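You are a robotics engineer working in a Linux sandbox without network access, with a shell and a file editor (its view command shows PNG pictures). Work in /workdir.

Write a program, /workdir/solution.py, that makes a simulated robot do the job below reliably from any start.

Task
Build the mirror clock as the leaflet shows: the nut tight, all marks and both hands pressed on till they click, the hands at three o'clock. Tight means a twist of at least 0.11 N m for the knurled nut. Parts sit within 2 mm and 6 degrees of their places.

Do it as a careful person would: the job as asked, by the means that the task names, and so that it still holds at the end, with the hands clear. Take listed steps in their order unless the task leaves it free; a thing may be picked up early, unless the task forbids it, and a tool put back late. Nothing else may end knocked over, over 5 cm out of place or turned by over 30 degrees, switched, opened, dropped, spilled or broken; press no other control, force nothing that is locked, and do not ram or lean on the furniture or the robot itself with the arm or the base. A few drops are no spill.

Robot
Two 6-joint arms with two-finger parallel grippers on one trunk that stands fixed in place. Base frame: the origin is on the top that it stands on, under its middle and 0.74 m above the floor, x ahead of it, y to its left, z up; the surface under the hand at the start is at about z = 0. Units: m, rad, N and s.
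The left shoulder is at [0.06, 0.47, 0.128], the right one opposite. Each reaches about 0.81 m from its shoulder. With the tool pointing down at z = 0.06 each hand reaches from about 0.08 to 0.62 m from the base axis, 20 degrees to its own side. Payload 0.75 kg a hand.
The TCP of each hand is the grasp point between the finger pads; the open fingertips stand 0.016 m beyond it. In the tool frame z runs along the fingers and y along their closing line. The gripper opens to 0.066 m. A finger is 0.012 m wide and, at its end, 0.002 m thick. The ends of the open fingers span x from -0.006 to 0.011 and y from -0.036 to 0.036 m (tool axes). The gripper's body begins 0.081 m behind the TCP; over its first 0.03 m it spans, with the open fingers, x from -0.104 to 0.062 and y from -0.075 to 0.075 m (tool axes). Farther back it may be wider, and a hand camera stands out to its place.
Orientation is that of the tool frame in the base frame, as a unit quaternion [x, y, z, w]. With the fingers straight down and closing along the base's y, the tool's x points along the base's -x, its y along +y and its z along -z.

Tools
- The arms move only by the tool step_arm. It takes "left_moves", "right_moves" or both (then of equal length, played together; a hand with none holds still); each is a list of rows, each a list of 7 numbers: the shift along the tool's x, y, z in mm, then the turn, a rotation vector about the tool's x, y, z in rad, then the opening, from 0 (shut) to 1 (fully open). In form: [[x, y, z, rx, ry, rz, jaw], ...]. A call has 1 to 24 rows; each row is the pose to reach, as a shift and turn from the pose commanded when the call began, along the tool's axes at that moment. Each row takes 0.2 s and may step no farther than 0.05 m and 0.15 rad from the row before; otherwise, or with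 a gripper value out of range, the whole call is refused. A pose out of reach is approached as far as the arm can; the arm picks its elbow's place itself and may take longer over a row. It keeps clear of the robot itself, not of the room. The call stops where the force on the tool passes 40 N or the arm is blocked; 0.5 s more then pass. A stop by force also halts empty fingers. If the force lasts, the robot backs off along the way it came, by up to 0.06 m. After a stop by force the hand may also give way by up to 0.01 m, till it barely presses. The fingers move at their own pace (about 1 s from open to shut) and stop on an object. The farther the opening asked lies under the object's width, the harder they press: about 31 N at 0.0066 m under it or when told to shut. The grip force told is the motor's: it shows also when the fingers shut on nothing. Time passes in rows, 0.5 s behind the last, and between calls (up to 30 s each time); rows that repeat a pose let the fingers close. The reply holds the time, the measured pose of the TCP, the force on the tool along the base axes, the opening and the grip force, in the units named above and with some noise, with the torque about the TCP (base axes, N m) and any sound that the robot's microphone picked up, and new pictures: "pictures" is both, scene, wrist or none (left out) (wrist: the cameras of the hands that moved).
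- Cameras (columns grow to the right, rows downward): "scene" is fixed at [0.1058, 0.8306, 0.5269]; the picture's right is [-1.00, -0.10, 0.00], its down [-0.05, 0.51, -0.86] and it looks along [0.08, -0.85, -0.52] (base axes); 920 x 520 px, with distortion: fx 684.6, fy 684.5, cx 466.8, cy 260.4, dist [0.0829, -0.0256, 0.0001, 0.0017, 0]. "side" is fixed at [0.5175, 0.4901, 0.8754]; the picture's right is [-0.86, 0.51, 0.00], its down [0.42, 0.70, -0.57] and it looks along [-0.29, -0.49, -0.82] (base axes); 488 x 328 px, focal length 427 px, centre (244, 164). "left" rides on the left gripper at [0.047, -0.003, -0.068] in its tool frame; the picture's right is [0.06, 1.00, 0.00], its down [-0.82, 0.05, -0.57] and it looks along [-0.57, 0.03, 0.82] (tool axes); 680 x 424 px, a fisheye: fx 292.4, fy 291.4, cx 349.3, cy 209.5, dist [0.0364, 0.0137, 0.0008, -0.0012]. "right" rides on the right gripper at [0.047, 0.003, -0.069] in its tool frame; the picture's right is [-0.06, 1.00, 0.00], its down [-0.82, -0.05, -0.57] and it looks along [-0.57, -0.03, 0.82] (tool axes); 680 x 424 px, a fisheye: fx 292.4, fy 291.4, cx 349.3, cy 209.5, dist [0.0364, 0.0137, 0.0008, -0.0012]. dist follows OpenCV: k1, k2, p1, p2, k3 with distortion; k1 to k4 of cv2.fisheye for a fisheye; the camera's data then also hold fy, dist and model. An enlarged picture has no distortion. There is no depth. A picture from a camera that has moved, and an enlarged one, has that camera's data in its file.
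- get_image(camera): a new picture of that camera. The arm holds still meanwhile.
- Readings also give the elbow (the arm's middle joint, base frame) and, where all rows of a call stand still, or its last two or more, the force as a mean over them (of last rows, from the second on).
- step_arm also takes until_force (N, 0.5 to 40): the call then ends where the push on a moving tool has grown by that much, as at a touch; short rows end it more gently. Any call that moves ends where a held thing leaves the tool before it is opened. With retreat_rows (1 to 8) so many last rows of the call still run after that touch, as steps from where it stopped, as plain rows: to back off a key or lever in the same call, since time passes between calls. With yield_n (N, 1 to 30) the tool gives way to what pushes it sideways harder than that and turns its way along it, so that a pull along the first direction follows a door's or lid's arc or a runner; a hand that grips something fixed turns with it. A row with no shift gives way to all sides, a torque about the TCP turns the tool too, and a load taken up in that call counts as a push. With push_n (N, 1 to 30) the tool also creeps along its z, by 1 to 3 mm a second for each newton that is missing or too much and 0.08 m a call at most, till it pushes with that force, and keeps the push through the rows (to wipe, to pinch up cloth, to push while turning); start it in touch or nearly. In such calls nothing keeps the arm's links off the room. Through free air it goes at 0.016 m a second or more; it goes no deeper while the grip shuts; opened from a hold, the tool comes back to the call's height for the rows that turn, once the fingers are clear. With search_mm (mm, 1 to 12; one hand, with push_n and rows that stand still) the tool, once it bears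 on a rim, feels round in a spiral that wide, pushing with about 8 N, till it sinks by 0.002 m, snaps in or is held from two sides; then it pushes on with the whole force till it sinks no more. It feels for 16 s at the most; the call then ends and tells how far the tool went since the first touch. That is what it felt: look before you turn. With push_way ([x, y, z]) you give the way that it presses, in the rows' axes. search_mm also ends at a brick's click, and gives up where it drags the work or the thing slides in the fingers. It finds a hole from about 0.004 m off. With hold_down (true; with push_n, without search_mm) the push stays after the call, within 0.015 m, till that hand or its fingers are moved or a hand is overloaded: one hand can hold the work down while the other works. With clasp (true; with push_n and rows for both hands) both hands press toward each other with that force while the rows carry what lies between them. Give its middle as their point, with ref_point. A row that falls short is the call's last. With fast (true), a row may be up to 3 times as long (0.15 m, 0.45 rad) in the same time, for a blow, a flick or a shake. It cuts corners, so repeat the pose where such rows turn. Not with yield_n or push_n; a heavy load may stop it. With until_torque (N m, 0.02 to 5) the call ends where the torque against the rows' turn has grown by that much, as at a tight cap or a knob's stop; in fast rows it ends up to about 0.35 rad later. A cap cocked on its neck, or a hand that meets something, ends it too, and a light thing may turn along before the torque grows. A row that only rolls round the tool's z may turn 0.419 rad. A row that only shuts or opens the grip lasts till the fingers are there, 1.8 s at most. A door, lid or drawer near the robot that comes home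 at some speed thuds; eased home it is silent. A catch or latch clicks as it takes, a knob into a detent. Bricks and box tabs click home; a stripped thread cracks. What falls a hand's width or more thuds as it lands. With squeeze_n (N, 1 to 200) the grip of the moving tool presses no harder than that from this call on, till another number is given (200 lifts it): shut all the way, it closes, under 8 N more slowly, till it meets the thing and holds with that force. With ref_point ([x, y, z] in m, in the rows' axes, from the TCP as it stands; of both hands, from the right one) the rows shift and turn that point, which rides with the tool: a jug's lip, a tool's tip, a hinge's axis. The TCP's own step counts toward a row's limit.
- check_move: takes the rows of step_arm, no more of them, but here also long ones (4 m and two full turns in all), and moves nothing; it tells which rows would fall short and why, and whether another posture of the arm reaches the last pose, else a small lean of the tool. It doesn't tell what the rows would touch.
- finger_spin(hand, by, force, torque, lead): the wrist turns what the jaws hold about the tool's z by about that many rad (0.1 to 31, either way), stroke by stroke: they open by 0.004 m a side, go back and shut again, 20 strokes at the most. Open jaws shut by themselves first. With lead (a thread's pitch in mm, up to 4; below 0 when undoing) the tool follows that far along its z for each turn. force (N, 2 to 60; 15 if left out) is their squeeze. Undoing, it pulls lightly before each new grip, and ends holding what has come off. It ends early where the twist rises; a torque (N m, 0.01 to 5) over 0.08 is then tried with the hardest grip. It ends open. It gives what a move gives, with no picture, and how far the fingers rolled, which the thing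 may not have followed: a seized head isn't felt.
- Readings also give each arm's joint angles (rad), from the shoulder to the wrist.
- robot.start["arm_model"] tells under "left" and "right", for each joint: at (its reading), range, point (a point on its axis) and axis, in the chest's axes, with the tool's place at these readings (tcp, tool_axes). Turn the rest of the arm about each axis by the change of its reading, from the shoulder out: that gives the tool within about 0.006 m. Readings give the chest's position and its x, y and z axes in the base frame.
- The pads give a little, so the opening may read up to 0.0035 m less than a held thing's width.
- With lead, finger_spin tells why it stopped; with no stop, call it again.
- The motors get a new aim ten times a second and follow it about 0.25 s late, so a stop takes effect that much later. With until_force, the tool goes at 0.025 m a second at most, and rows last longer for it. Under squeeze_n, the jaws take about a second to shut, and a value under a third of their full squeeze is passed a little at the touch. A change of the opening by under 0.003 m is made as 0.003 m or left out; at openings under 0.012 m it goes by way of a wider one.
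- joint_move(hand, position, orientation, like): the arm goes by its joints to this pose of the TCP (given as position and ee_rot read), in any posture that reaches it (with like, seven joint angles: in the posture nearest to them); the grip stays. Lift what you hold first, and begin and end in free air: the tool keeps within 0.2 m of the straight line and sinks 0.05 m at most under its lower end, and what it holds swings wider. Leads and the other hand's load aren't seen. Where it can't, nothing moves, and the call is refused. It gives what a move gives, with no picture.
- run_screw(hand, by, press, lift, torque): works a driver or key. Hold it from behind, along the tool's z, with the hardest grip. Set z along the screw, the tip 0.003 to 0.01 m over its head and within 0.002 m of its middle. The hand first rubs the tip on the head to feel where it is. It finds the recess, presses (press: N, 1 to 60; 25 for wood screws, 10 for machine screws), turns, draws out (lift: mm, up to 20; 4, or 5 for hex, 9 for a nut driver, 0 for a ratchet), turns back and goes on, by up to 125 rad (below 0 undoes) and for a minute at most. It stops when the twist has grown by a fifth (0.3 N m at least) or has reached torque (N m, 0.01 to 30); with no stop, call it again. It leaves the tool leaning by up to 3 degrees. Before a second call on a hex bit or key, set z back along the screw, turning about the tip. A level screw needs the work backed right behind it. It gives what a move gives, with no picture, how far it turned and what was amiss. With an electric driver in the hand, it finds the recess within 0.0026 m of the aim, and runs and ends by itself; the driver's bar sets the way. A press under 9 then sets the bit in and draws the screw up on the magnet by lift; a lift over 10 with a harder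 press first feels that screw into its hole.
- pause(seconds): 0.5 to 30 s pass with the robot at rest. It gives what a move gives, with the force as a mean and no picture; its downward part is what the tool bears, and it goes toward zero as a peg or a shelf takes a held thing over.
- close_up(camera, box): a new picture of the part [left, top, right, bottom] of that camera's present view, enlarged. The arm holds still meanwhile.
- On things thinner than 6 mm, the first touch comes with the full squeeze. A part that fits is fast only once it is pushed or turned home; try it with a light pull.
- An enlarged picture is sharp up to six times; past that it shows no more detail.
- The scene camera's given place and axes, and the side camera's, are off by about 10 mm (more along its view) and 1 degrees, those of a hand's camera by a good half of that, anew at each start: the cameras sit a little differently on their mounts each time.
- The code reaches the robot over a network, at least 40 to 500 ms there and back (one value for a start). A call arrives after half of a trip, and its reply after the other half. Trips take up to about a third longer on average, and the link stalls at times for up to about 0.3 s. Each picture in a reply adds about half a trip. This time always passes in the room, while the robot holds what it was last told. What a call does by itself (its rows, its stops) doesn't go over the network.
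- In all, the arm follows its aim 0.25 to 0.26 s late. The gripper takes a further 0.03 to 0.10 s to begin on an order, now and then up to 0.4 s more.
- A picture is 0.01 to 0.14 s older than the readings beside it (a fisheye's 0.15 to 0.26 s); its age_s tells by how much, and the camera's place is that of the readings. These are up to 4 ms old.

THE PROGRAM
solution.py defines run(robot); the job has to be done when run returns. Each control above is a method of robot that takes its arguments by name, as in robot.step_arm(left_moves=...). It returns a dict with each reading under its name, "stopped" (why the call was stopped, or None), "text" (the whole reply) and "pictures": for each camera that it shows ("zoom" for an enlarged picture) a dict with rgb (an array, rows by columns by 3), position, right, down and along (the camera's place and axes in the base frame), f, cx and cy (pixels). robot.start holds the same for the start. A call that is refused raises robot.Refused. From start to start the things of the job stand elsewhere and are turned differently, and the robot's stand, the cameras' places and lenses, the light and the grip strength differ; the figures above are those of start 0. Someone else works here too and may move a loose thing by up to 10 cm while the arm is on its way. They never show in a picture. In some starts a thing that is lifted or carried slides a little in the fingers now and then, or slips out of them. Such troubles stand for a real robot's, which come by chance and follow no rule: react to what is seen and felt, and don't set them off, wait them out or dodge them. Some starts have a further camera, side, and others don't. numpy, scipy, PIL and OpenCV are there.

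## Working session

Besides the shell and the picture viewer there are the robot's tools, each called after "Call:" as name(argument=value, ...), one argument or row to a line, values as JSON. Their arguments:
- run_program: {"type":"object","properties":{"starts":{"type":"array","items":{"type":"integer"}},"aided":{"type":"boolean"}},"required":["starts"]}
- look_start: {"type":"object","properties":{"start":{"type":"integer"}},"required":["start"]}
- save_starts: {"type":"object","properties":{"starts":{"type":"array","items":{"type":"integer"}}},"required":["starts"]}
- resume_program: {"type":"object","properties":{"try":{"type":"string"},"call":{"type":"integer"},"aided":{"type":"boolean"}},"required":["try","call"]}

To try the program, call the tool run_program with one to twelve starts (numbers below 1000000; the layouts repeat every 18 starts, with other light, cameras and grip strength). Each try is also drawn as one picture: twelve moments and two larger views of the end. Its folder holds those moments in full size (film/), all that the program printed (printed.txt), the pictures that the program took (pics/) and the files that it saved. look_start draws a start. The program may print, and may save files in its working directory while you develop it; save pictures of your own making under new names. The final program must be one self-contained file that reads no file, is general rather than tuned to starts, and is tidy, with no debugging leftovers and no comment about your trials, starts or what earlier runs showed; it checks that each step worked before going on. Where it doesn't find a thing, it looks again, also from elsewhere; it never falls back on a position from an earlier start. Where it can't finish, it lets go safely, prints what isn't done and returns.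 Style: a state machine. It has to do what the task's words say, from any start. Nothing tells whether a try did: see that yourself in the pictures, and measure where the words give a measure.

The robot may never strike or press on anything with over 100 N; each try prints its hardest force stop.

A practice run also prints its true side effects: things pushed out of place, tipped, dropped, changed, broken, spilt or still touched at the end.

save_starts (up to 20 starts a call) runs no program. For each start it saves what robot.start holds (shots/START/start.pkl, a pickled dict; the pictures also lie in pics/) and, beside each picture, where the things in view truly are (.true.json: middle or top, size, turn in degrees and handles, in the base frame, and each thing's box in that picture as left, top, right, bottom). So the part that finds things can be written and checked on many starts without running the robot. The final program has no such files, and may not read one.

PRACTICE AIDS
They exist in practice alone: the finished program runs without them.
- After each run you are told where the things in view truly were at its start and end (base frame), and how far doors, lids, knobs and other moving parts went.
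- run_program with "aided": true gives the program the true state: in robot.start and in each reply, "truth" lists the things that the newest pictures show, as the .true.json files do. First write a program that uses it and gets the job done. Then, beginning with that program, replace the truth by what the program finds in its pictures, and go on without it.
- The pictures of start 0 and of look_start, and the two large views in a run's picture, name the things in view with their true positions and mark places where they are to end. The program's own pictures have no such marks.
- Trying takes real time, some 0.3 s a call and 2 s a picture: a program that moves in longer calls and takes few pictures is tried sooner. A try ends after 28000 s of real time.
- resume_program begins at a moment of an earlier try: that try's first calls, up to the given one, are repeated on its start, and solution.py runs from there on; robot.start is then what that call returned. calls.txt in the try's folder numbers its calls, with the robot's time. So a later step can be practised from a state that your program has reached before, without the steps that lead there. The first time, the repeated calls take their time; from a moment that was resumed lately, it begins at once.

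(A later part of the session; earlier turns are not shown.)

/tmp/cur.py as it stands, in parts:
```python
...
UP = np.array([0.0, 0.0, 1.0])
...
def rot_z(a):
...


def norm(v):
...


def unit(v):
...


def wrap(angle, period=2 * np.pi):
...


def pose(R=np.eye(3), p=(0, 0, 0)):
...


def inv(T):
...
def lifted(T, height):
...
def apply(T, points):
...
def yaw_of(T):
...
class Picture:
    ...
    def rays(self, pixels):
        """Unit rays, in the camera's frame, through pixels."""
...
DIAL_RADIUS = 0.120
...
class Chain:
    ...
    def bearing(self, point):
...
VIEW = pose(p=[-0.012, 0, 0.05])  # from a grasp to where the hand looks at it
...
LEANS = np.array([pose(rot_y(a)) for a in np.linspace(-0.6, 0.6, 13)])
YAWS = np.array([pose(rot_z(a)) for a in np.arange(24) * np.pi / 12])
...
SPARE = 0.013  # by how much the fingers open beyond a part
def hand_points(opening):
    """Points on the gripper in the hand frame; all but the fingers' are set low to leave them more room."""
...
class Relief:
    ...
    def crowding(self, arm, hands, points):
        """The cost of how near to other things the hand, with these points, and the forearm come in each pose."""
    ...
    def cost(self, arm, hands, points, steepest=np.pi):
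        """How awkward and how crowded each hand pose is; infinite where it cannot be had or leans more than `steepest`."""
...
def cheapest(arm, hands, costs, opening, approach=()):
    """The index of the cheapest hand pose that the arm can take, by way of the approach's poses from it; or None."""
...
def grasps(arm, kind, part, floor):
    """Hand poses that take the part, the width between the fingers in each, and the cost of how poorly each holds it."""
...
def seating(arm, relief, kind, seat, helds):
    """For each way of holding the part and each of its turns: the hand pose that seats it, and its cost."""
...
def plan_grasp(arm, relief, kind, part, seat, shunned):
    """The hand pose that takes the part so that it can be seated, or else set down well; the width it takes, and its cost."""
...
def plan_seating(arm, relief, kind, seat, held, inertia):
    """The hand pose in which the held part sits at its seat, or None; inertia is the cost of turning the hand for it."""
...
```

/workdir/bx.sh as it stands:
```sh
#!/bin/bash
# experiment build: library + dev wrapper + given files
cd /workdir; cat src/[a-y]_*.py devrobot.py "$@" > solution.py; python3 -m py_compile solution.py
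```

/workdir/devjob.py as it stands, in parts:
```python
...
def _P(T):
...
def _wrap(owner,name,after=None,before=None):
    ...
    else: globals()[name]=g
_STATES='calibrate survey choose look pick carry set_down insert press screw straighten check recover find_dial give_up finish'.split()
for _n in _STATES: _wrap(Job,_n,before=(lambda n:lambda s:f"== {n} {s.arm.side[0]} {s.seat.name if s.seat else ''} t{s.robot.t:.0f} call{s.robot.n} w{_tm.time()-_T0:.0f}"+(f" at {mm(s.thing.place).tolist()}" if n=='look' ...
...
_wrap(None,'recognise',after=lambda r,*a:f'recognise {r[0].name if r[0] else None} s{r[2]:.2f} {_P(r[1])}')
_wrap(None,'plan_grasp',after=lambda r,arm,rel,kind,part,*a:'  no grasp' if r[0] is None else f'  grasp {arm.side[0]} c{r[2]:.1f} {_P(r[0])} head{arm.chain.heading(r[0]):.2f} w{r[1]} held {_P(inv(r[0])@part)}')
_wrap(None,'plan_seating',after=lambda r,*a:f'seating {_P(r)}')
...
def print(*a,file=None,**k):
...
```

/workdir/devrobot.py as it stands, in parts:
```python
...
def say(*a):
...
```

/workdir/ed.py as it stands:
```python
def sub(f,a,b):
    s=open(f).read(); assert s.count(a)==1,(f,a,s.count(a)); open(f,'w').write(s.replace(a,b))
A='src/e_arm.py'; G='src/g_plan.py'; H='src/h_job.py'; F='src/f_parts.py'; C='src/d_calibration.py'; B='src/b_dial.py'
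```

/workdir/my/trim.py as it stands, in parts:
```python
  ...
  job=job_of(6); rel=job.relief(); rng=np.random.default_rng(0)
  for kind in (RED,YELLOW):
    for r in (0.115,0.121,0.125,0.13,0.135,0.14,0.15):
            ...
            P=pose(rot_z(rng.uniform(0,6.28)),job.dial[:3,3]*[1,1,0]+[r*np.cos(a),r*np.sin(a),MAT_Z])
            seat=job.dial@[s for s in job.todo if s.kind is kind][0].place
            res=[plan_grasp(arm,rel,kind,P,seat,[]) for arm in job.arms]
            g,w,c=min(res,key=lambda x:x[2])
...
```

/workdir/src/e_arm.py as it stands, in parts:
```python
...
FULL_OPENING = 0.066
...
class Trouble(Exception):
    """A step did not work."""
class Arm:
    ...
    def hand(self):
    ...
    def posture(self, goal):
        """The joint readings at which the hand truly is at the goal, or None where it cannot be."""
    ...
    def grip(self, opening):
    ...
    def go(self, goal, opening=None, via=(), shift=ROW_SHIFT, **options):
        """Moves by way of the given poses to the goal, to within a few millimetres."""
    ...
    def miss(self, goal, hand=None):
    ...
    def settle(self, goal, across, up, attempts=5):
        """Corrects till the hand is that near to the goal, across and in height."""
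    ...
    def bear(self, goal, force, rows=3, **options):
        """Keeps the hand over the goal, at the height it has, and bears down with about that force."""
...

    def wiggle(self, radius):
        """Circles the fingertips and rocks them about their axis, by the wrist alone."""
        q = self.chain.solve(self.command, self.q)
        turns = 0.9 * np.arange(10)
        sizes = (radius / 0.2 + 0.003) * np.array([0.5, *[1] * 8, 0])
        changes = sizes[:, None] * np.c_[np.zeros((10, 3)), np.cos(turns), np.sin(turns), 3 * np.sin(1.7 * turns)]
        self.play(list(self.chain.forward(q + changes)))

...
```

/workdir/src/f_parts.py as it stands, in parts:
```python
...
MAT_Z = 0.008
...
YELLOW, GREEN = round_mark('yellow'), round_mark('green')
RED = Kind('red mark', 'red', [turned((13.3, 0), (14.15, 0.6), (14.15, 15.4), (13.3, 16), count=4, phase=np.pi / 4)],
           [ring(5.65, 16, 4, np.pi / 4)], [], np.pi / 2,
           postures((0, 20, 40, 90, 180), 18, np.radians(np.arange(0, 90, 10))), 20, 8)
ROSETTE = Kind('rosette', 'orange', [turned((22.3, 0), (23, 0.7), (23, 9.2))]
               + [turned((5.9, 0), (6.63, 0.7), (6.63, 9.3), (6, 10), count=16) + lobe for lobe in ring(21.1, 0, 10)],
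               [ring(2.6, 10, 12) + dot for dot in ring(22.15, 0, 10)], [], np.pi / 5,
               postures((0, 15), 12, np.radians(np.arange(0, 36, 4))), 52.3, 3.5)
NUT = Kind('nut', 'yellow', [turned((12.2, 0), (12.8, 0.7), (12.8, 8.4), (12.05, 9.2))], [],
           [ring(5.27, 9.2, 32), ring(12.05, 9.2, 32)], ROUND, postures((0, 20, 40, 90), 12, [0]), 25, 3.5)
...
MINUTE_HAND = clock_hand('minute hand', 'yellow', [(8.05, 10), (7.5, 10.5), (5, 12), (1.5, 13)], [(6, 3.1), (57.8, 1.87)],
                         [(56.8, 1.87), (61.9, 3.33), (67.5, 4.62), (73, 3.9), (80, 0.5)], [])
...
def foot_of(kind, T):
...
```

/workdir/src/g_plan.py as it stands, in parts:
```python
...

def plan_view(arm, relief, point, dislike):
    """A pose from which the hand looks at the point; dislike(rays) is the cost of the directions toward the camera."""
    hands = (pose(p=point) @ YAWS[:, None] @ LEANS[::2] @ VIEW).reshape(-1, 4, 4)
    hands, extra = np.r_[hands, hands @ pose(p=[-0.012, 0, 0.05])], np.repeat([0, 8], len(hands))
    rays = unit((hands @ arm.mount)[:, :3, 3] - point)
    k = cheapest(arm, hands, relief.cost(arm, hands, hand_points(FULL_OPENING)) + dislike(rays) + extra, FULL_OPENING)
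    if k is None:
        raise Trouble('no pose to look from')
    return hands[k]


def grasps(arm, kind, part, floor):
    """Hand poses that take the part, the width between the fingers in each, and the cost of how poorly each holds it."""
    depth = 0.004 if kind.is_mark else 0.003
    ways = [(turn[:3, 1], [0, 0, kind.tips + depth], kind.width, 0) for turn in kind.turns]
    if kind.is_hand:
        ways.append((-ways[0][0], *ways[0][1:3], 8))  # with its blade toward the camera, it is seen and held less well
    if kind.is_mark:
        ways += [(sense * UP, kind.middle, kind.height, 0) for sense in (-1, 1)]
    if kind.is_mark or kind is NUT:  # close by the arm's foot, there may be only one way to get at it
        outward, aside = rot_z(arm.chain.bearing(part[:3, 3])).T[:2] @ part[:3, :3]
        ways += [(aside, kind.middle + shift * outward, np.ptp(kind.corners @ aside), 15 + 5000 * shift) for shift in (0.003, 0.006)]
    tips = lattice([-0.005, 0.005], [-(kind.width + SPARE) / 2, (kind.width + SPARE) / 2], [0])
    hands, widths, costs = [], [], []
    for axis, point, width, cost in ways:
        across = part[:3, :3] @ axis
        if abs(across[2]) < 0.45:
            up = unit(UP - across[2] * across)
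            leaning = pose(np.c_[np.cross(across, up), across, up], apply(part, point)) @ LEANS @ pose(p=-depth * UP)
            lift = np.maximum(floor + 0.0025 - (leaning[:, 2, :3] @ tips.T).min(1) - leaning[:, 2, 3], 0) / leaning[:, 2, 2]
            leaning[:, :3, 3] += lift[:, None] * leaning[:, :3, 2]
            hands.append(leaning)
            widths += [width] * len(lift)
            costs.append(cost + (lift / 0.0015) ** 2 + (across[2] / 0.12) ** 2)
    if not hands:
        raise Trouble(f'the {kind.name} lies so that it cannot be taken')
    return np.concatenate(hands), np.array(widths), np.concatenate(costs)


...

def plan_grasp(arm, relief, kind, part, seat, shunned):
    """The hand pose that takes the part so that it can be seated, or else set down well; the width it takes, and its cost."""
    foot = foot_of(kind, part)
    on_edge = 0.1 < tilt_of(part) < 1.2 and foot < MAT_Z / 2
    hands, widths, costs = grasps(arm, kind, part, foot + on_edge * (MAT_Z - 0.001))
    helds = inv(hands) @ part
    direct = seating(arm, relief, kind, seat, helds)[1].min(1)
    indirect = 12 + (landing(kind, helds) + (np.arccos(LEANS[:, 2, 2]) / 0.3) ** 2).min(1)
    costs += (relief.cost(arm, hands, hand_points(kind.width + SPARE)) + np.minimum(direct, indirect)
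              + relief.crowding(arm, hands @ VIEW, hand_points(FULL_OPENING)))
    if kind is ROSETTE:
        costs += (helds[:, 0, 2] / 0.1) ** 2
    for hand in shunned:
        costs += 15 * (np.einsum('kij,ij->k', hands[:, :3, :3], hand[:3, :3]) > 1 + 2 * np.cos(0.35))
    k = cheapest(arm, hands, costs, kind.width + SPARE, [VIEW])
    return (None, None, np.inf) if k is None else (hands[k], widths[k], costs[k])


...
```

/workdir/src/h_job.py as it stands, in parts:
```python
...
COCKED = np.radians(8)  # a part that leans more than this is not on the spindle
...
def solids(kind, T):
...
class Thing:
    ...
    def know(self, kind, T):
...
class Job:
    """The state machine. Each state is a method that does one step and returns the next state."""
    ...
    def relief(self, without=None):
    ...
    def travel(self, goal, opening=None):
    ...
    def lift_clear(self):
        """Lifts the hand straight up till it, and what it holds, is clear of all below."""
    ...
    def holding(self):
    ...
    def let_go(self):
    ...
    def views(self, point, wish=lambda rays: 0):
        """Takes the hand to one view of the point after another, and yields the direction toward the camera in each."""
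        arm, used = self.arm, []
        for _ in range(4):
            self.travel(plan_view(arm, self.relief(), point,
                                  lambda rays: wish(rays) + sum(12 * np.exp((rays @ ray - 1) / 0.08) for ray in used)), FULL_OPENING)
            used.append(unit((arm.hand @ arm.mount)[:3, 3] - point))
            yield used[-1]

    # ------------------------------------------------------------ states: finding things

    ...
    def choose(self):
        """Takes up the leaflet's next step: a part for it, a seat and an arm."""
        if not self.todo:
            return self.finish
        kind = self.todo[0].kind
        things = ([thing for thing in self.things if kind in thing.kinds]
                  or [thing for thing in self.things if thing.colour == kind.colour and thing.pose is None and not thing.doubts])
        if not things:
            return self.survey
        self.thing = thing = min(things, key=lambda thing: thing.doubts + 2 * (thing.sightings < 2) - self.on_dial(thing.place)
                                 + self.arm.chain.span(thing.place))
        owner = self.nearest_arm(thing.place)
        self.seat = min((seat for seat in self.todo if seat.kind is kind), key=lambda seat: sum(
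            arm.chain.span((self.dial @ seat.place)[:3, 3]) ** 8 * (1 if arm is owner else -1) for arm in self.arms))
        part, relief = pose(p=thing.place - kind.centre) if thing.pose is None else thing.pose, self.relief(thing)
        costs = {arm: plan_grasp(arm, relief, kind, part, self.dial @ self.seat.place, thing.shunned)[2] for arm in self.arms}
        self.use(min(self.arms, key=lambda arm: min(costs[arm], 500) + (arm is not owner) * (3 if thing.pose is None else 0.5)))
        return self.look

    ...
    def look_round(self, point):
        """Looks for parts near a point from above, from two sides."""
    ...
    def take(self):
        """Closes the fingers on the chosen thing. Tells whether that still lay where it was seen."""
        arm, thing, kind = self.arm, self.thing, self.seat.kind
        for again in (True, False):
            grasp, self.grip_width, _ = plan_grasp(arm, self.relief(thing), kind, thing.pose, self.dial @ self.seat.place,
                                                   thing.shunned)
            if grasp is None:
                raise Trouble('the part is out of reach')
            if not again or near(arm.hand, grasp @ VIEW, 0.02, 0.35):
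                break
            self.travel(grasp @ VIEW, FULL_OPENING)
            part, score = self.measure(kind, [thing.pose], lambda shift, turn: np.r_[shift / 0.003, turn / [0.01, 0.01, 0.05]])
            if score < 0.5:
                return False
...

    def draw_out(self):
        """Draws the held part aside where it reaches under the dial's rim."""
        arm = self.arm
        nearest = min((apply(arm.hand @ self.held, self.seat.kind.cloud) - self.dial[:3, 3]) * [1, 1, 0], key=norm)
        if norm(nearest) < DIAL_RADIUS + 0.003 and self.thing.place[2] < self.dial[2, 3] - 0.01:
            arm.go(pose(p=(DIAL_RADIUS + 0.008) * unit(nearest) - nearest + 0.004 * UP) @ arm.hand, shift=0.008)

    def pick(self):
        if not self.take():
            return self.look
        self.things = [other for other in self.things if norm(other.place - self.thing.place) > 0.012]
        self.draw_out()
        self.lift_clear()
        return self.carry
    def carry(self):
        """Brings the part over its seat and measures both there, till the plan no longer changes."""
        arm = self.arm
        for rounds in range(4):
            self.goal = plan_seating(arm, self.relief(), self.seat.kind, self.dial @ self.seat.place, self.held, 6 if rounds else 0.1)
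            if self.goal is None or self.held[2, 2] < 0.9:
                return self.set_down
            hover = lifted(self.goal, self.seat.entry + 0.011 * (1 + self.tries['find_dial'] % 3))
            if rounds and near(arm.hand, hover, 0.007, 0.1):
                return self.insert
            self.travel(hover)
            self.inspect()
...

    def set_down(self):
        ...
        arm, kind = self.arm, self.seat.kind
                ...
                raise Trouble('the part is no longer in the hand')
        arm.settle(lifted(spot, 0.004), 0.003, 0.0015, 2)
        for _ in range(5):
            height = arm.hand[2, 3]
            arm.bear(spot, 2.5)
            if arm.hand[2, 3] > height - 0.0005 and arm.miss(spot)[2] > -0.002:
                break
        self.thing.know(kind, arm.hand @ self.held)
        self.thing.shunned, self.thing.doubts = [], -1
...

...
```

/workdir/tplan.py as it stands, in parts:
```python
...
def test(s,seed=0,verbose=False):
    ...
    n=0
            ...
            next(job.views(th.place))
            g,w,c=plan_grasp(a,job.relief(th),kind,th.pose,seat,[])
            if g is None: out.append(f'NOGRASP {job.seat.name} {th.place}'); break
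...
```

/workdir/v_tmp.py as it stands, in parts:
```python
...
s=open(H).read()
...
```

```bash
cd /workdir && cat > my/press_stats.py <<'E'
import re,glob
for f in sorted(glob.glob('runs/02[6-8]_start*/log.txt')+glob.glob('runs/039_start*/log.txt')):
    L=open(f).read().split('\n== ')
    dials=[]
    for i,b in enumerate(L):
        d=re.findall(r'\ndial \[([-\d.]+), ([-\d.]+), ([-\d.]+)',b)
        if d and b.startswith(('carry','insert')): dc=[float(x) for x in d[-1]]
        if d and b.startswith('check'): dk=[float(x) for x in d[-1]]
        if b.startswith('press') and 'minute' in b[:30]:
            be=re.findall(r'bear (\d+) off \[([-\d.]+), ([-\d.]+), ([-\d.]+)',b)
            y0=re.findall(r'seated .* y(.*)',L[i-1]); y1=re.findall(r'seated .* y(.*)',L[i+1]) if i+1<len(L) else ''
            print(f[5:-8],'check-carry',[round(a-c,1) for a,c in zip(dk,dc)],'first',be[0][1:3] if be else '', 'last',be[-2] if len(be)>1 else '','snap' in b,y0[-1:],y1[-1:])
E
python3 my/press_stats.py; cat src/b_dial.py | sed -n 1,130p
```

```text
026_start12 check-carry [-0.5, -0.2, -0.5] first ('-0.7', '-2.2') last ('14', '-0.5', '-2.1', '-0.7') True ['-0.4'] ['1.5']
026_start42 check-carry [-0.3, 0.5, -0.4] first ('-0.7', '-1.1') last ('18', '-0.3', '-0.7', '-0.8') True ['2.1'] ['3.3']
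026_start46 check-carry [0.1, -0.2, -0.5] first ('-0.8', '-1.8') last ('14', '-0.6', '-1.7', '-1.1') True ['-1.5'] ['-1.0']
027_start49 check-carry [0.2, 0.0, -0.1] first ('-0.6', '-2.2') last ('9', '-0.1', '-2.3', '-1.3') True ['-2.0'] ['-1.8']
027_start50 check-carry [-0.5, 0.1, -0.5] first ('-1.2', '-1.9') last ('22', '-0.8', '-1.7', '-0.6') True ['-1.6'] ['1.3']
027_start55 check-carry [0.2, -0.7, -0.5] first ('-0.9', '-0.9') last ('18', '-0.9', '-0.6', '-0.5') True ['-1.6'] ['0.9']
027_start58 check-carry [0.2, 0.1, -0.2] first ('-0.2', '-1.5') last ('9', '-0.0', '-1.2', '-0.4') True ['-0.2'] ['-1.5']
028_start61 check-carry [0.0, -0.1, -0.4] first ('-0.7', '-0.9') last ('14', '-0.7', '-0.4', '-1.0') True ['-1.7'] ['0.6']
028_start64 check-carry [-0.2, -0.1, -0.2] first ('0.1', '1.8') last ('18', '0.0', '1.1', '-1.0') True ['0.1'] ['-2.0']
028_start65 check-carry [0.5, -0.1, -0.3] first ('-0.9', '-1.1') last ('18', '-0.5', '-1.0', '-1.1') True ['1.6'] ['2.5']
028_start66 check-carry [-0.5, 0.6, -0.3] first ('-0.5', '-3.0') last ('14', '-0.1', '-2.9', '-0.5') True ['-2.3'] ['-0.6']
028_start67 check-carry [-0.4, 0.4, -0.4] first ('-1.4', '-1.5') last ('9', '-1.2', '-1.3', '-1.1') True ['-1.5'] ['-0.4']
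039_start114 check-carry [-0.6, 0.4, -0.6] first ('0.2', '-1.2') last ('22', '0.5', '-1.0', '-0.5') True ['-1.8'] ['0.2']
039_start132 check-carry [-0.9, 1.0, -0.7] first ('-0.4', '-0.9') last ('18', '0.1', '0.1', '-0.5') True ['0.1'] ['1.4']
039_start24 check-carry [-0.9, 0.2, -0.2] first ('0.5', '-1.5') last ('28', '2.8', '1.8', '-0.2') False ['-1.9'] ['21.1']
039_start24 check-carry [-0.3, 0.0, -0.4] first ('-0.8', '-1.0') last ('18', '-0.4', '-0.3', '-0.7') True ['-1.1'] ['-0.3']
039_start42 check-carry [-0.7, 0.6, -0.3] first ('0.3', '-0.6') last ('18', '0.7', '-0.8', '-1.4') True ['-1.0'] ['-0.8']
039_start78 check-carry [-0.9, 0.3, -0.5] first ('0.0', '-0.6') last ('9', '0.4', '-0.6', '-0.8') True ['-1.8'] ['-0.8']
039_start96 check-carry [-0.9, 0.2, -0.6] first ('0.3', '-0.9') last ('18', '0.5', '-1.1', '-0.8') True ['-0.2'] ['0.4']


# ---------------------------------------------------------------- the dial
# Dial frame: origin in the middle of its face, x toward 12 o'clock, z up.

DIAL_RADIUS = 0.120
DIAL_Z = 0.036
SOCKET_RING = 0.097
DOTS = np.r_[ring(0.0362, 0, 36), ring(0.1142, 0, 90, np.radians(2))]
LEAVES = ([(np.radians(15 + 30 * k), 0.0846, 0.1106, 0.0038) for k in range(12)]
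          + [(np.radians(30 * k), 0.0443, 0.0784, 0.0060) for k in range(12) if k % 3])
LOTUS_AT = 0.049
FACE_STEP = 0.0004
FACE_SIZE = 681


def socket_pose(hour):
    return pose(rot_z(-hour * np.pi / 6)) @ pose(p=[SOCKET_RING, 0, 0])


def face_pixels(points):
    return np.asarray(points)[..., :2] / FACE_STEP + (FACE_SIZE - 1) / 2


def face_points(pixels):
    xy = (np.asarray(pixels, float) - (FACE_SIZE - 1) / 2) * FACE_STEP
    return np.concatenate([xy, np.zeros(xy.shape[:-1] + (1,))], -1)


def draw_leaves():
    """Small pictures of the printed leaves, each with a mask of its surroundings and its corner on the face."""
    patches = []
    for angle, inner, outer, width in LEAVES:
        t = np.linspace(0, 1, 17)
        half = width * np.interp(t, [0, 0.04, 0.4, 0.5, 0.6, 0.96, 1], [0, 0.2, 0.95, 1, 0.95, 0.2, 0])
        along = inner + t * (outer - inner)
        outline = np.r_[np.c_[along, half, 0 * t], np.c_[along, -half, 0 * t][::-1]] @ rot_z(angle).T
        pixels = face_pixels(outline)
        low, high = np.floor(pixels.min(0)).astype(int) - 5, np.ceil(pixels.max(0)).astype(int) + 6
        patch = np.zeros((high - low)[::-1], np.uint8)
        cv2.fillPoly(patch, [np.round((pixels - low) * 16).astype(np.int32)], 255, cv2.LINE_AA, 4)
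        mask = cv2.distanceTransform(np.uint8(patch == 0), cv2.DIST_L2, 3) < 5.5
        patches.append((cv2.GaussianBlur(patch.astype(np.float32), (0, 0), 1.5), np.uint8(mask), low))
    return patches


LEAF_PATCHES = draw_leaves()
FACE_GRID = face_points(np.stack(np.meshgrid(np.arange(0, FACE_SIZE, 8), np.arange(0, FACE_SIZE, 8)), -1))


def blueness(rgb):
    c = rgb.astype(np.float32)
    return (c[..., 2] - c[..., 0]) / (c[..., 2] + c[..., 0] + 12)


def flatten_face(picture, dial):
    """The face as seen from straight above, for a dial at that pose in the camera's frame."""
    coarse = picture.project(apply(dial, FACE_GRID)).astype(np.float32)
    steps = np.arange(FACE_SIZE, dtype=np.float32) / 8
    maps = cv2.remap(coarse, *np.meshgrid(steps, steps), cv2.INTER_LINEAR, borderMode=cv2.BORDER_REPLICATE)
    return cv2.remap(picture.rgb, maps, None, cv2.INTER_LINEAR), maps


def best_match(image, patch, corner, reach, mask=None):
    """Where the patch fits best, as a shift from `corner`, and how well."""
    low = np.maximum(np.asarray(corner) - reach, 0)
    high = np.minimum(np.asarray(corner) + patch.shape[::-1] + reach, FACE_SIZE)
    score = cv2.matchTemplate(image[low[1]:high[1], low[0]:high[0]], patch, cv2.TM_CCOEFF_NORMED, mask=mask)
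    score[~(np.abs(score) <= 1)] = 0
    y, x = np.unravel_index(np.argmax(score), score.shape)
    if not (0 < x < score.shape[1] - 1 and 0 < y < score.shape[0] - 1):
        return np.zeros(2), 0.0
    fine = [0.5 * (a - c) / min(a - 2 * score[y, x] + c, -1e-6)
            for a, c in ((score[y, x - 1], score[y, x + 1]), (score[y - 1, x], score[y + 1, x]))]
    return low + [x, y] + np.array(fine) - corner, float(score[y, x])


def match_leaves(picture, dial, reach):
    face, _ = flatten_face(picture, dial)
    blue = np.log(face[..., 2].astype(np.float32) + 12)
    tint = cv2.blur(blueness(face), (9, 9))
    model, seen = [], []
    for patch, mask, corner in LEAF_PATCHES:
        shift, score = best_match(blue, patch, corner, int(reach / FACE_STEP), mask)
        middle = corner + (np.array(patch.shape[::-1]) - 1) / 2
        x, y = np.round(middle + shift).astype(int)
        if score > 0.72 and tint[y, x] > 0.03:
            model.append(middle)
            seen.append(middle + shift)
    if not model:
        return np.zeros((0, 3)), np.zeros((0, 2))
    return face_points(model), picture.project(apply(dial, face_points(seen)))


def match_dots(picture, dial, reach):
    face, maps = flatten_face(picture, dial)
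    red = cv2.GaussianBlur(face[..., 0].astype(np.float32), (0, 0), 0.7)
    tint = blueness(face)
    x, y = np.meshgrid(np.arange(-5, 6), np.arange(-5, 6))
    patch = np.exp(-(x * x + y * y) / (2 * 2.5 ** 2)).astype(np.float32)
    rim = np.hypot(x, y) > 4.5
    here = picture.project(apply(dial, DOTS))
    size = [np.linalg.norm(picture.project(apply(dial, DOTS + d)) - here, axis=1)
            for d in (0.001 * unit(DOTS), 0.001 * unit(np.cross(DOTS, UP)))]
    model, seen = [], []
    for k in np.nonzero(picture.inside(here, 4) & (np.minimum(*size) > 0.75))[0]:
        corner = np.round(face_pixels(DOTS[k])).astype(int) - 5
        shift, score = best_match(red, patch, corner, int(reach / FACE_STEP) + 1)
        u, v = np.round(corner + shift).astype(int)
        if score > 0.72 and np.median(tint[v:v + 11, u:u + 11][rim]) > 0.04:
            model.append(DOTS[k])
            seen.append(sample(maps, (corner + 5 + shift)[None])[0])
    return np.array(model).reshape(-1, 3), np.array(seen).reshape(-1, 2)


def solve_pose(picture, start, prior, model, seen, noise):
    """The pose that puts the model's points on the pixels seen, held lightly to `prior`."""
    x, miss, spread = fit(lambda x: (picture.project(apply(start @ twist(x * SMALL), model)) - seen).ravel() / noise,
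                          lambda x: untwist(inv(prior) @ start @ twist(x * SMALL)) / np.repeat([0.01, 0.04], 3),
                          np.zeros(6))
    return start @ twist(x * SMALL), noise * np.linalg.norm(miss.reshape(-1, 2), axis=1), spread * np.outer(SMALL, SMALL)


def fit_dial(picture, guess):
    """The dial's pose in the camera's frame and its covariance, or None. The dots place it; the leaves tell which is which."""
    noise = 0.25 * np.sqrt(picture.f[0] / 300)
    for reaches in ((0.005,), (0.014, 0.005), ()):
        dial = guess
        for reach in reaches:
            model, seen = match_leaves(picture, dial, reach)
```

```bash
cd /workdir && cat > my/moved2.py <<'E'
import re,glob,sys
import numpy as np
for f in sorted(glob.glob('runs/01[69]_start*/log.txt')+glob.glob('runs/02[35678]_start*/log.txt')+glob.glob('runs/03[89]_start*/log.txt')):
    B=open(f).read().split('\n== '); out=[]; n=0; staged=False
    for i,b in enumerate(B):
        if b.startswith('carry'): n+=1
        if 'STAGED' in b or 'DROP' in b: break
        if b.startswith('look'):
            at=re.search(r'at \[([-\d.]+), ([-\d.]+)',b); rs=re.findall(r'recognise (.*) s([\d.]+) \[([-\d.]+), ([-\d.]+)',b)
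            good=[r for r in rs if float(r[1])>0.6]
            if not good and not B[i-1].startswith('recover'): out.append(f"n{n} miss {b[7:18]} {at[1]},{at[2]}")
        if b.startswith('pick'):
            m=re.search(r'measure (.*) s([\d.]+)',b)
            if m and float(m[2])<0.5: out.append(f'n{n} GONE {m[1]}')
    if out: print(f[5:-8],' | '.join(out[:4]))
E
python3 my/moved2.py
```

```text
016_start19 n11 GONE green mark | n11 miss green mark  75.0,324.8 | n13 miss nut t612 ca 327.1,-222.1 | n14 miss hour hand t 255.1,-27.4
016_start20 n13 miss green mark  178.1,-91.8 | n15 miss rosette t63 263.3,-10.2 | n15 miss rosette t65 263.4,-11.3 | n15 miss rosette t67 263.6,-10.9
016_start23 n3 miss red mark at 337.9,-171.5
016_start24 n7 miss yellow mark 348.1,-165.0 | n7 miss yellow mark 402.5,-136.6 | n7 miss yellow mark 46.5,126.3
016_start25 n7 GONE yellow mark | n7 miss yellow mark 127.0,-361.3
016_start26 n16 miss nut t621 ca 383.0,-182.2
016_start27 n13 miss nut t617 ca 281.0,158.3
016_start29 n7 miss yellow mark 388.3,-301.9 | n17 miss nut t774 ca 393.7,-368.5 | n19 miss hour hand t 272.8,-42.5 | n19 miss hour hand t 271.6,-46.4
016_start32 n1 miss red mark at 330.1,-127.8 | n3 miss red mark at 242.1,126.6 | n6 miss yellow mark 405.1,-120.6
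016_start34 n8 miss yellow mark 218.5,98.9 | n10 miss green mark  59.6,236.9 | n15 miss nut t664 ca 340.2,-207.3
019_start36 n10 miss green mark  151.1,-162.2
019_start37 n6 miss yellow mark 297.1,-166.8 | n16 miss minute hand 166.9,-230.9
019_start38 n0 miss red mark at 170.2,-241.7 | n16 miss hour hand t 263.3,40.8
019_start39 n4 miss yellow mark 228.0,101.9
019_start40 n3 miss red mark at 58.1,70.3 | n8 miss yellow mark 276.2,55.1
019_start43 n6 miss yellow mark 364.1,-193.0
019_start44 n1 miss red mark at 342.3,-125.3
019_start46 n13 miss nut t559 ca 373.4,-210.6 | n15 miss minute hand 225.0,-262.0
019_start47 n13 miss green mark  267.8,117.2
023_start49 n3 miss red mark at 280.4,259.4
023_start53 n0 miss red mark at 145.4,-243.8 | n14 miss hour hand t 275.8,-70.1
023_start55 n6 miss yellow mark 296.7,-166.0 | n14 miss nut t770 ca 167.1,97.1
023_start58 n10 miss green mark  280.3,-351.2
023_start59 n14 miss nut t541 ca 315.0,-305.1
026_start55 n0 GONE hour hand | n0 miss hour hand t 299.5,154.4
027_start50 n0 miss hour hand t 362.9,237.5
038_start78 n1 GONE minute hand | n1 GONE minute hand | n1 GONE minute hand | n1 GONE minute hand
038_start79 n0 GONE minute hand | n0 miss minute hand 389.0,-215.3
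039_start60 n0 GONE minute hand | n0 miss minute hand 414.2,-255.1 | n0 miss minute hand 398.3,-167.5 | n0 miss minute hand 395.3,-173.6
```

```bash
cd /workdir
python3 - <<'E'
from ed import *
sub(G,'''def plan_view(arm, relief, point, dislike):''','''def shade(dial, point, rays):
    """How far inside the dial's rim each line of sight to a point passes; a point on its face is never hidden."""
    rise = dial[2, 3] - point[2]
    radii = np.linalg.norm(point + rays * rise / rays[:, 2:] - dial[:3, 3], axis=1)
    return np.where(rise > 0.008, DIAL_RADIUS - radii, -np.inf)


def plan_view(arm, relief, point, dislike):''')
sub(G,'def grasps(arm, kind, part, floor):','def grasps(arm, kind, part, dial, floor):')
sub(G,'''    if kind.is_mark or kind is NUT:  # close by the arm's foot, there may be only one way to get at it
        outward, aside = rot_z(arm.chain.bearing(part[:3, 3])).T[:2] @ part[:3, :3]
        ways += [(aside, kind.middle + shift * outward, np.ptp(kind.corners @ aside), 15 + 5000 * shift) for shift in (0.003, 0.006)]
''','''    if kind is not ROSETTE:  # close by the arm's foot or the dial's rim, there may be only one way to get at it
        away = min((part[:2, 3] - middle[:2] for middle in (arm.chain.shoulder, dial[:3, 3])), key=norm)
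        outward, aside = rot_z(np.arctan2(away[1], away[0])).T[:2] @ part[:3, :3]
        ways += [(sense * aside, kind.middle + shift * outward, np.ptp(kind.solids[0] @ aside), 15 + 5000 * shift)
                 for sense in (1, -1) for shift in (0.003, 0.006, 0.009) if shift < 0.4 * kind.width + 0.001]
''')
sub(G,'''def plan_grasp(arm, relief, kind, part, seat, shunned):
    """The hand pose that takes the part so that it can be seated, or else set down well; the width it takes, and its cost."""
    foot = foot_of(kind, part)
''','''def plan_grasp(arm, relief, dial, seat, part, shunned):
    """The hand pose that takes the part so that it can be seated, or else set down well; the width it takes, and its cost."""
    kind = seat.kind
    foot, middle = foot_of(kind, part), apply(part, kind.middle)
''')
sub(G,'grasps(arm, kind, part, foot + on_edge','grasps(arm, kind, part, dial, foot + on_edge')
sub(G,'direct = seating(arm, relief, kind, seat, helds)','direct = seating(arm, relief, kind, dial @ seat.place, helds)')
sub(G,'''              + relief.crowding(arm, hands @ VIEW, hand_points(FULL_OPENING)))
''','''              + relief.crowding(arm, hands @ VIEW, hand_points(FULL_OPENING))
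              + 25 * (shade(dial, middle, (hands @ VIEW @ arm.mount)[:, :3, 3] - middle) > -0.006))
''')
sub(H,'plan_grasp(arm, relief, kind, part, self.dial @ self.seat.place, thing.shunned)','plan_grasp(arm, relief, self.dial, self.seat, part, thing.shunned)')
sub(H,'''plan_grasp(arm, self.relief(thing), kind, thing.pose, self.dial @ self.seat.place,
                                                   thing.shunned)''','''plan_grasp(arm, self.relief(thing), self.dial, self.seat, thing.pose, thing.shunned)''')
sub(H,'''        arm, used = self.arm, []
        for _ in range(4):
            self.travel(plan_view(arm, self.relief(), point,
                                  lambda rays: wish(rays) + sum(12 * np.exp((rays @ ray - 1) / 0.08) for ray in used)), FULL_OPENING)
''','''        arm, used = self.arm, []

        def dislike(rays):
            hidden = np.maximum(shade(self.dial, point, rays) + 0.04, 0) / 0.01
            return wish(rays) + hidden ** 2 + sum(12 * np.exp((rays @ ray - 1) / 0.08) for ray in used)
        for _ in range(4):
            self.travel(plan_view(arm, self.relief(), point, dislike), FULL_OPENING)
''')
sub(H,'''    def draw_out(self):
        """Draws the held part aside where it reaches under the dial's rim."""
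        arm = self.arm
        nearest = min((apply(arm.hand @ self.held, self.seat.kind.cloud) - self.dial[:3, 3]) * [1, 1, 0], key=norm)
        if norm(nearest) < DIAL_RADIUS + 0.003 and self.thing.place[2] < self.dial[2, 3] - 0.01:
            arm.go(pose(p=(DIAL_RADIUS + 0.008) * unit(nearest) - nearest + 0.004 * UP) @ arm.hand, shift=0.008)

    def pick(self):
        if not self.take():
            return self.look
        self.things = [other for other in self.things if norm(other.place - self.thing.place) > 0.012]
        self.draw_out()
''','''    def under_rim(self, point, margin):
        return norm((point - self.dial[:3, 3])[:2]) < DIAL_RADIUS + margin and self.thing.place[2] < self.dial[2, 3] - 0.01

    def draw_out(self, clearance):
        """Draws the held part aside where it reaches under the dial's rim."""
        arm, middle = self.arm, self.dial[:3, 3]
        nearest = min((apply(arm.hand @ self.held, self.seat.kind.cloud) - middle) * [1, 1, 0], key=norm)
        if self.under_rim(middle + nearest, 0.003):
            arm.go(pose(p=(DIAL_RADIUS + clearance) * unit(nearest) - nearest + 0.004 * UP) @ arm.hand, shift=0.008)

    def fetch(self):
        """Draws a hand out by the leaf of its blade, where its hub lies under the dial's rim."""
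        arm, kind, part = self.arm, self.seat.kind, self.thing.pose
        opening = np.ptp(kind.solids[-1][:, 1]) + SPARE
        hands = pose(rot_z(yaw_of(part)), apply(part, kind.solids[-1].mean(0) * [1, 1, 0])) @ YAWS[[0, 2, 10, 12, 14, 22]]
        costs = self.relief(self.thing).cost(arm, lifted(hands, 0.004), hand_points(opening)) + np.array([0, 8, 8] * 2)
        k = cheapest(arm, hands, costs, opening)
        if k is None:
            raise Trouble('the part is out of reach')
        self.travel(lifted(hands[k], 0.016), opening)
        arm.touch_down(hands[k])
        try:
            arm.grip(0)
            self.held, self.grip_width = inv(arm.hand) @ part, opening - SPARE
            self.draw_out(0.025)
            self.thing.know(kind, lifted(arm.hand, -0.004) @ self.held)
        finally:
            self.let_go()
        self.lift_clear()
        return self.look

    def pick(self):
        if self.seat.kind.is_hand and self.under_rim(self.thing.pose[:3, 3], 0.007):
            return self.fetch
        if not self.take():
            return self.look
        self.things = [other for other in self.things if norm(other.place - self.thing.place) > 0.012]
        self.draw_out(0.008)
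''')
sub(H,'''        arm.settle(lifted(spot, 0.004), 0.003, 0.0015, 2)
        for _ in range(5):
            height = arm.hand[2, 3]
            arm.bear(spot, 2.5)
            if arm.hand[2, 3] > height - 0.0005 and arm.miss(spot)[2] > -0.002:
                break
''','''        arm.touch_down(spot)
''')
sub(A,'''    def wiggle(self, radius):''','''    def touch_down(self, goal):
        """Lowers the hand till it, or what it holds, rests on something at about the goal."""
        self.settle(lifted(goal, 0.004), 0.003, 0.0015, 2)
        for _ in range(5):
            height = self.hand[2, 3]
            self.bear(goal, 2.5)
            if self.hand[2, 3] > height - 0.0005 and self.miss(goal)[2] > -0.002:
                break

    def wiggle(self, radius):''')
sub(H,'''            if self.goal is None or self.held[2, 2] < 0.9:
''','''            if self.goal is None or self.held[2, 2] < 0.9 or (self.seat.kind.is_hand and abs(self.held[0, 0]) < 0.7):
''')
sub('devjob.py',"after=lambda r,arm,rel,kind,part,*a:'  no grasp'","after=lambda r,arm,rel,dial,seat,part,*a:'  no grasp'")
sub('devjob.py',"look pick carry","look fetch pick carry")
sub('tplan.py',"plan_grasp(a,job.relief(th),kind,th.pose,seat,[])","plan_grasp(a,job.relief(th),job.dial,job.seat,th.pose,[])")
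sub('my/trim.py',"seat=job.dial@[s for s in job.todo if s.kind is kind][0].place","seat=[s for s in job.todo if s.kind is kind][0]")
sub('my/trim.py',"plan_grasp(arm,rel,kind,P,seat,[])","plan_grasp(arm,rel,job.dial,seat,P,[])")
sub('my/trim.py',"(RED,YELLOW)","(RED,YELLOW,MINUTE_HAND)")
E
python3 my/trim.py; git -C /workdir status 2>/dev/null | head -1; python3 tplan.py 2>&1 | cut -c1-220
```

```text
red 0.115   88t11    87t11    89t17    87t11    87t11    88t11    90t11    91t17    91t17 
red 0.121   64t00    64t06    63t06    63t06    64t06    65t06    67t17    68t17    68t17 
red 0.125   49t00    34t11    34t11    34t11    35t11    35t11    52t17    54t17    52t17 
red 0.13   34t00    33t00     3t06    34t00    34t00    35t00    36t00    37t17    39t17 
red 0.135   32t11    31t11     3t00     3t00    32t11    34t00     4t00    38t17     8t23 
red 0.14    5t11     3t00     3t00     1t11     5t17    32t00     7t23    36t17    36t17 
red 0.15    1t00     2t17     0t00     1t00     1t00     3t00     4t23     5t23     7t23 
yel 0.115   86t11    86t11    86t11    86t11    87t11    87t11    88t11    98t11    98t11 
yel 0.121   64t00    63t06    63t00    63t06    64t06    65t06    76t11    76t11    76t06 
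yel 0.125   49t00    34t11    34t11    34t11    35t11    35t11    52t06    60t06    61t06 
yel 0.13    4t06     3t06     3t06     3t00     5t11     5t11    16t11    16t11    16t06 
yel 0.135    4t00     3t00     3t00     3t00     4t00     4t00     4t00     8t11    15t00 
yel 0.14    1t06     1t06     0t00     1t11     1t06     3t11     4t06     5t11     6t11 
yel 0.15    0t00     0t00     0t00     0t00     1t00     0t00     1t06     3t17     3t17 
min 0.115  110t11    97t06    97t06   116t34   109t11   111t17   100t06   114t29   115t11 
min 0.121   69t34    66t29   103t23    96t00    77t34   105t00   114t29   101t06   113t00 
min 0.125   39t11    35t11    48t06    49t06    38t11    50t06    49t11    60t06    55t17 
min 0.13   36t11     9t17    38t00    36t00    38t00    35t06    36t06    45t00    45t00 
min 0.135   38t00    34t11    34t06    36t06    36t11    11t17    10t06    41t11    44t17 
min 0.14   31t06     7t00     4t11    33t00    34t00    35t00    21t29    35t11    11t17 
min 0.15    5t00     4t00     3t00    13t06    18t17     7t00     7t06    11t17    13t17 
Traceback (most recent call last):
  File "/workdir/tplan.py", line 59, in <module>
    t=time.time(); test(s)
                   ~~~~^^^
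  File "/workdir/tplan.py", line 42, in test
    goal=plan_seating(a,job.relief(),kind,seat,job.held)
TypeError: plan_seating() missing 1 required positional argument: 'inertia'
```

```bash
cd /workdir && python3 - <<'E'
from ed import *
sub('tplan.py',"plan_seating(a,job.relief(),kind,seat,job.held)","plan_seating(a,job.relief(),kind,seat,job.held,0.1)")
E
python3 tplan.py 2>&1 | cut -c1-200
cat > o_rim.py <<'E'
ONLY=lambda s:s.kind.is_hand or s.name in('red mark at 12','yellow mark at 1')
LIMIT=1100
_init=Job.__init__
def _init2(s,robot):
    _init(s,robot)
    k=int(round(robot.start['left_position'][0]*1e4))+int(robot.start['pictures']['left']['rgb'].sum()%1000)
    s.rng=np.random.RandomState(k); s.drops=Counter()
Job.__init__=_init2
_carry=Job.carry
def stage(s):
    arm,kind=s.arm,s.seat.kind
    rel=s.relief(); best=None
    r=s.rng.uniform(0.112,0.135) if kind.is_hand else s.rng.uniform(0.121,0.133)
    for _ in range(400):
        a=s.rng.uniform(-np.pi,np.pi); yaw=a+s.rng.uniform(-1.1,1.1) if kind.is_hand else s.rng.uniform(-np.pi,np.pi)
        at=lambda r,z:[s.dial[0,3]+r*np.cos(a),s.dial[1,3]+r*np.sin(a),z]
        P=pose(rot_z(yaw),at(0.158,MAT_Z)); Hh=P@inv(s.held)
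        turn=rot_z(a+np.pi*s.rng.randint(2)); A,B=pose(turn,at(0.186,MAT_Z+.006)),pose(turn,at(r+kind.width/2+0.0075,MAT_Z+.006))
        c=rel.cost(arm,np.array([lifted(Hh,.002)]),hand_points(arm.width+SPARE)).sum()+rel.cost(arm,np.array([A]),hand_points(0)).sum()
        if any(norm((t.place-p)[:2])<0.035 for t in s.things for p in [*apply(P,kind.cloud[-12::3]),A[:3,3],B[:3,3]]): continue
        if c<12 and all(arm.posture(lifted(T,z)) is not None for T in (Hh,A,B) for z in (0,.04)): best=1; break
    if best is None: say('NOSTAGE'); return False
    s.travel(lifted(Hh,0.015)); arm.touch_down(Hh)
    s.let_go(); arm.go(arm.hand@pose(p=[0,0,.04]),shift=.012)
    s.travel(lifted(A,0.035)); arm.grip(0.001); arm.go(A,shift=.012); arm.settle(A,.002,.0015,3)
    arm.go(B,shift=.008); arm.settle(B,.002,.002,2); arm.go(lifted(A,.004),shift=.012); arm.go(lifted(A,.05))
    s.thing.place=np.array(at(r+.01,.014))
    say('STAGED',kind.name,r,np.degrees(a),np.degrees(wrap(yaw-a)))
    return True
def carry(s):
    n=s.drops[s.seat.name]; s.drops[s.seat.name]+=1
    if n<1 and s.holding() and s.held[2,2]>.9 and stage(s):
        s.tries.clear()
        s.look_round(s.thing.place+s.rng.uniform(-.03,.03,3)*[1,1,0])
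        near_=[t for t in s.things if t.colour==s.seat.kind.colour and norm(t.place-s.thing.place)<(.06 if s.seat.kind.is_hand else .03)]
        say('NEAR',len(near_))
        for t in near_: t.doubts=-3
        return s.choose
    return _carry(s)
Job.carry=carry
def _tr(s):
    t=s.robot.truth
    if not t: return ''
    t=t['things'] if isinstance(t,dict) else t
    return 'TRUE '+' | '.join(str({k:v for k,v in x.items() if k!='box'}) for x in t if s.seat.kind.name.split()[0] in x['name'])[:700]
_wrap(Job,'draw_out',after=lambda r,s,c:'drawn '+_P(s.arm.hand))
E
cat > o_press.py <<'E'

_press=Job.press
def press(s):
    if s.seat.kind is MINUTE_HAND:
        arm=s.arm; top=apply(s.dial@s.seat.place,s.seat.kind.height*UP)
        hands=pose(rot_z(arm.chain.bearing(top)),top)@LEANS
        k=cheapest(arm,hands,s.relief().cost(arm,lifted(hands,.003),hand_points(0)),0)
        s.goal=hands[k]; say('PRESSPOSE',_P(s.goal))
    return _press(s)
Job.press=press
E
./bx.sh devjob.py o_rim.py o_press.py && echo ok
```

```text
0 [297.  -7.] OK 7 l:r9:4t23 r:g2:23>down21 r:g4:23>down21 l:ho:14t6
1 [204.  -6.] OK 20 l:g10:37>down21 r:mi:11t23
2 [254. -14.] OK 14 l:r6:7t23 r:y1:50>down101
3 [244. -13.] OK 18 l:r6:3t17 r:y1:4t21
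4 [319. -65.] OK 13 l:r9:4t15 l:r6:10t23 r:r12:25>down33 l:y11:2t17 l:ho:7t17 r:mi:14t11
5 [331.  35.] OK 9 l:r12:11t21 l:g10:19>down17 r:nu:6t19
6 [303. -60.] OK 13 
7 [257.  -0.] OK 17 r:r12:4t21 r:y1:30>down31 r:mi:15t17
8 [298.  41.] OK 13 r:r3:9t17 r:y1:3t16 l:g10:45>down90
9 [310.  38.] OK 12 l:g10:4t23 r:mi:9t11
10 [266.  -4.] OK 17 l:ho:9t0
11 [ 307. -106.] OK 12 l:r6:12t23 r:y1:54>down90 r:g2:42>down90 l:ro:12>down11 r:nu:5t20 r:ho:10t11 r:mi:14t11
12 [196. -11.] OK 24 r:y1:2t17
13 [301. -51.] OK 6 
14 [320.  38.] OK 9 r:y1:23>down27 l:g10:4t23
15 [263. -19.] OK 12 
16 [255.   3.] OK 16 l:r9:28>down21
17 [261.  -9.] OK 15 
7.984626293182373
ok
```

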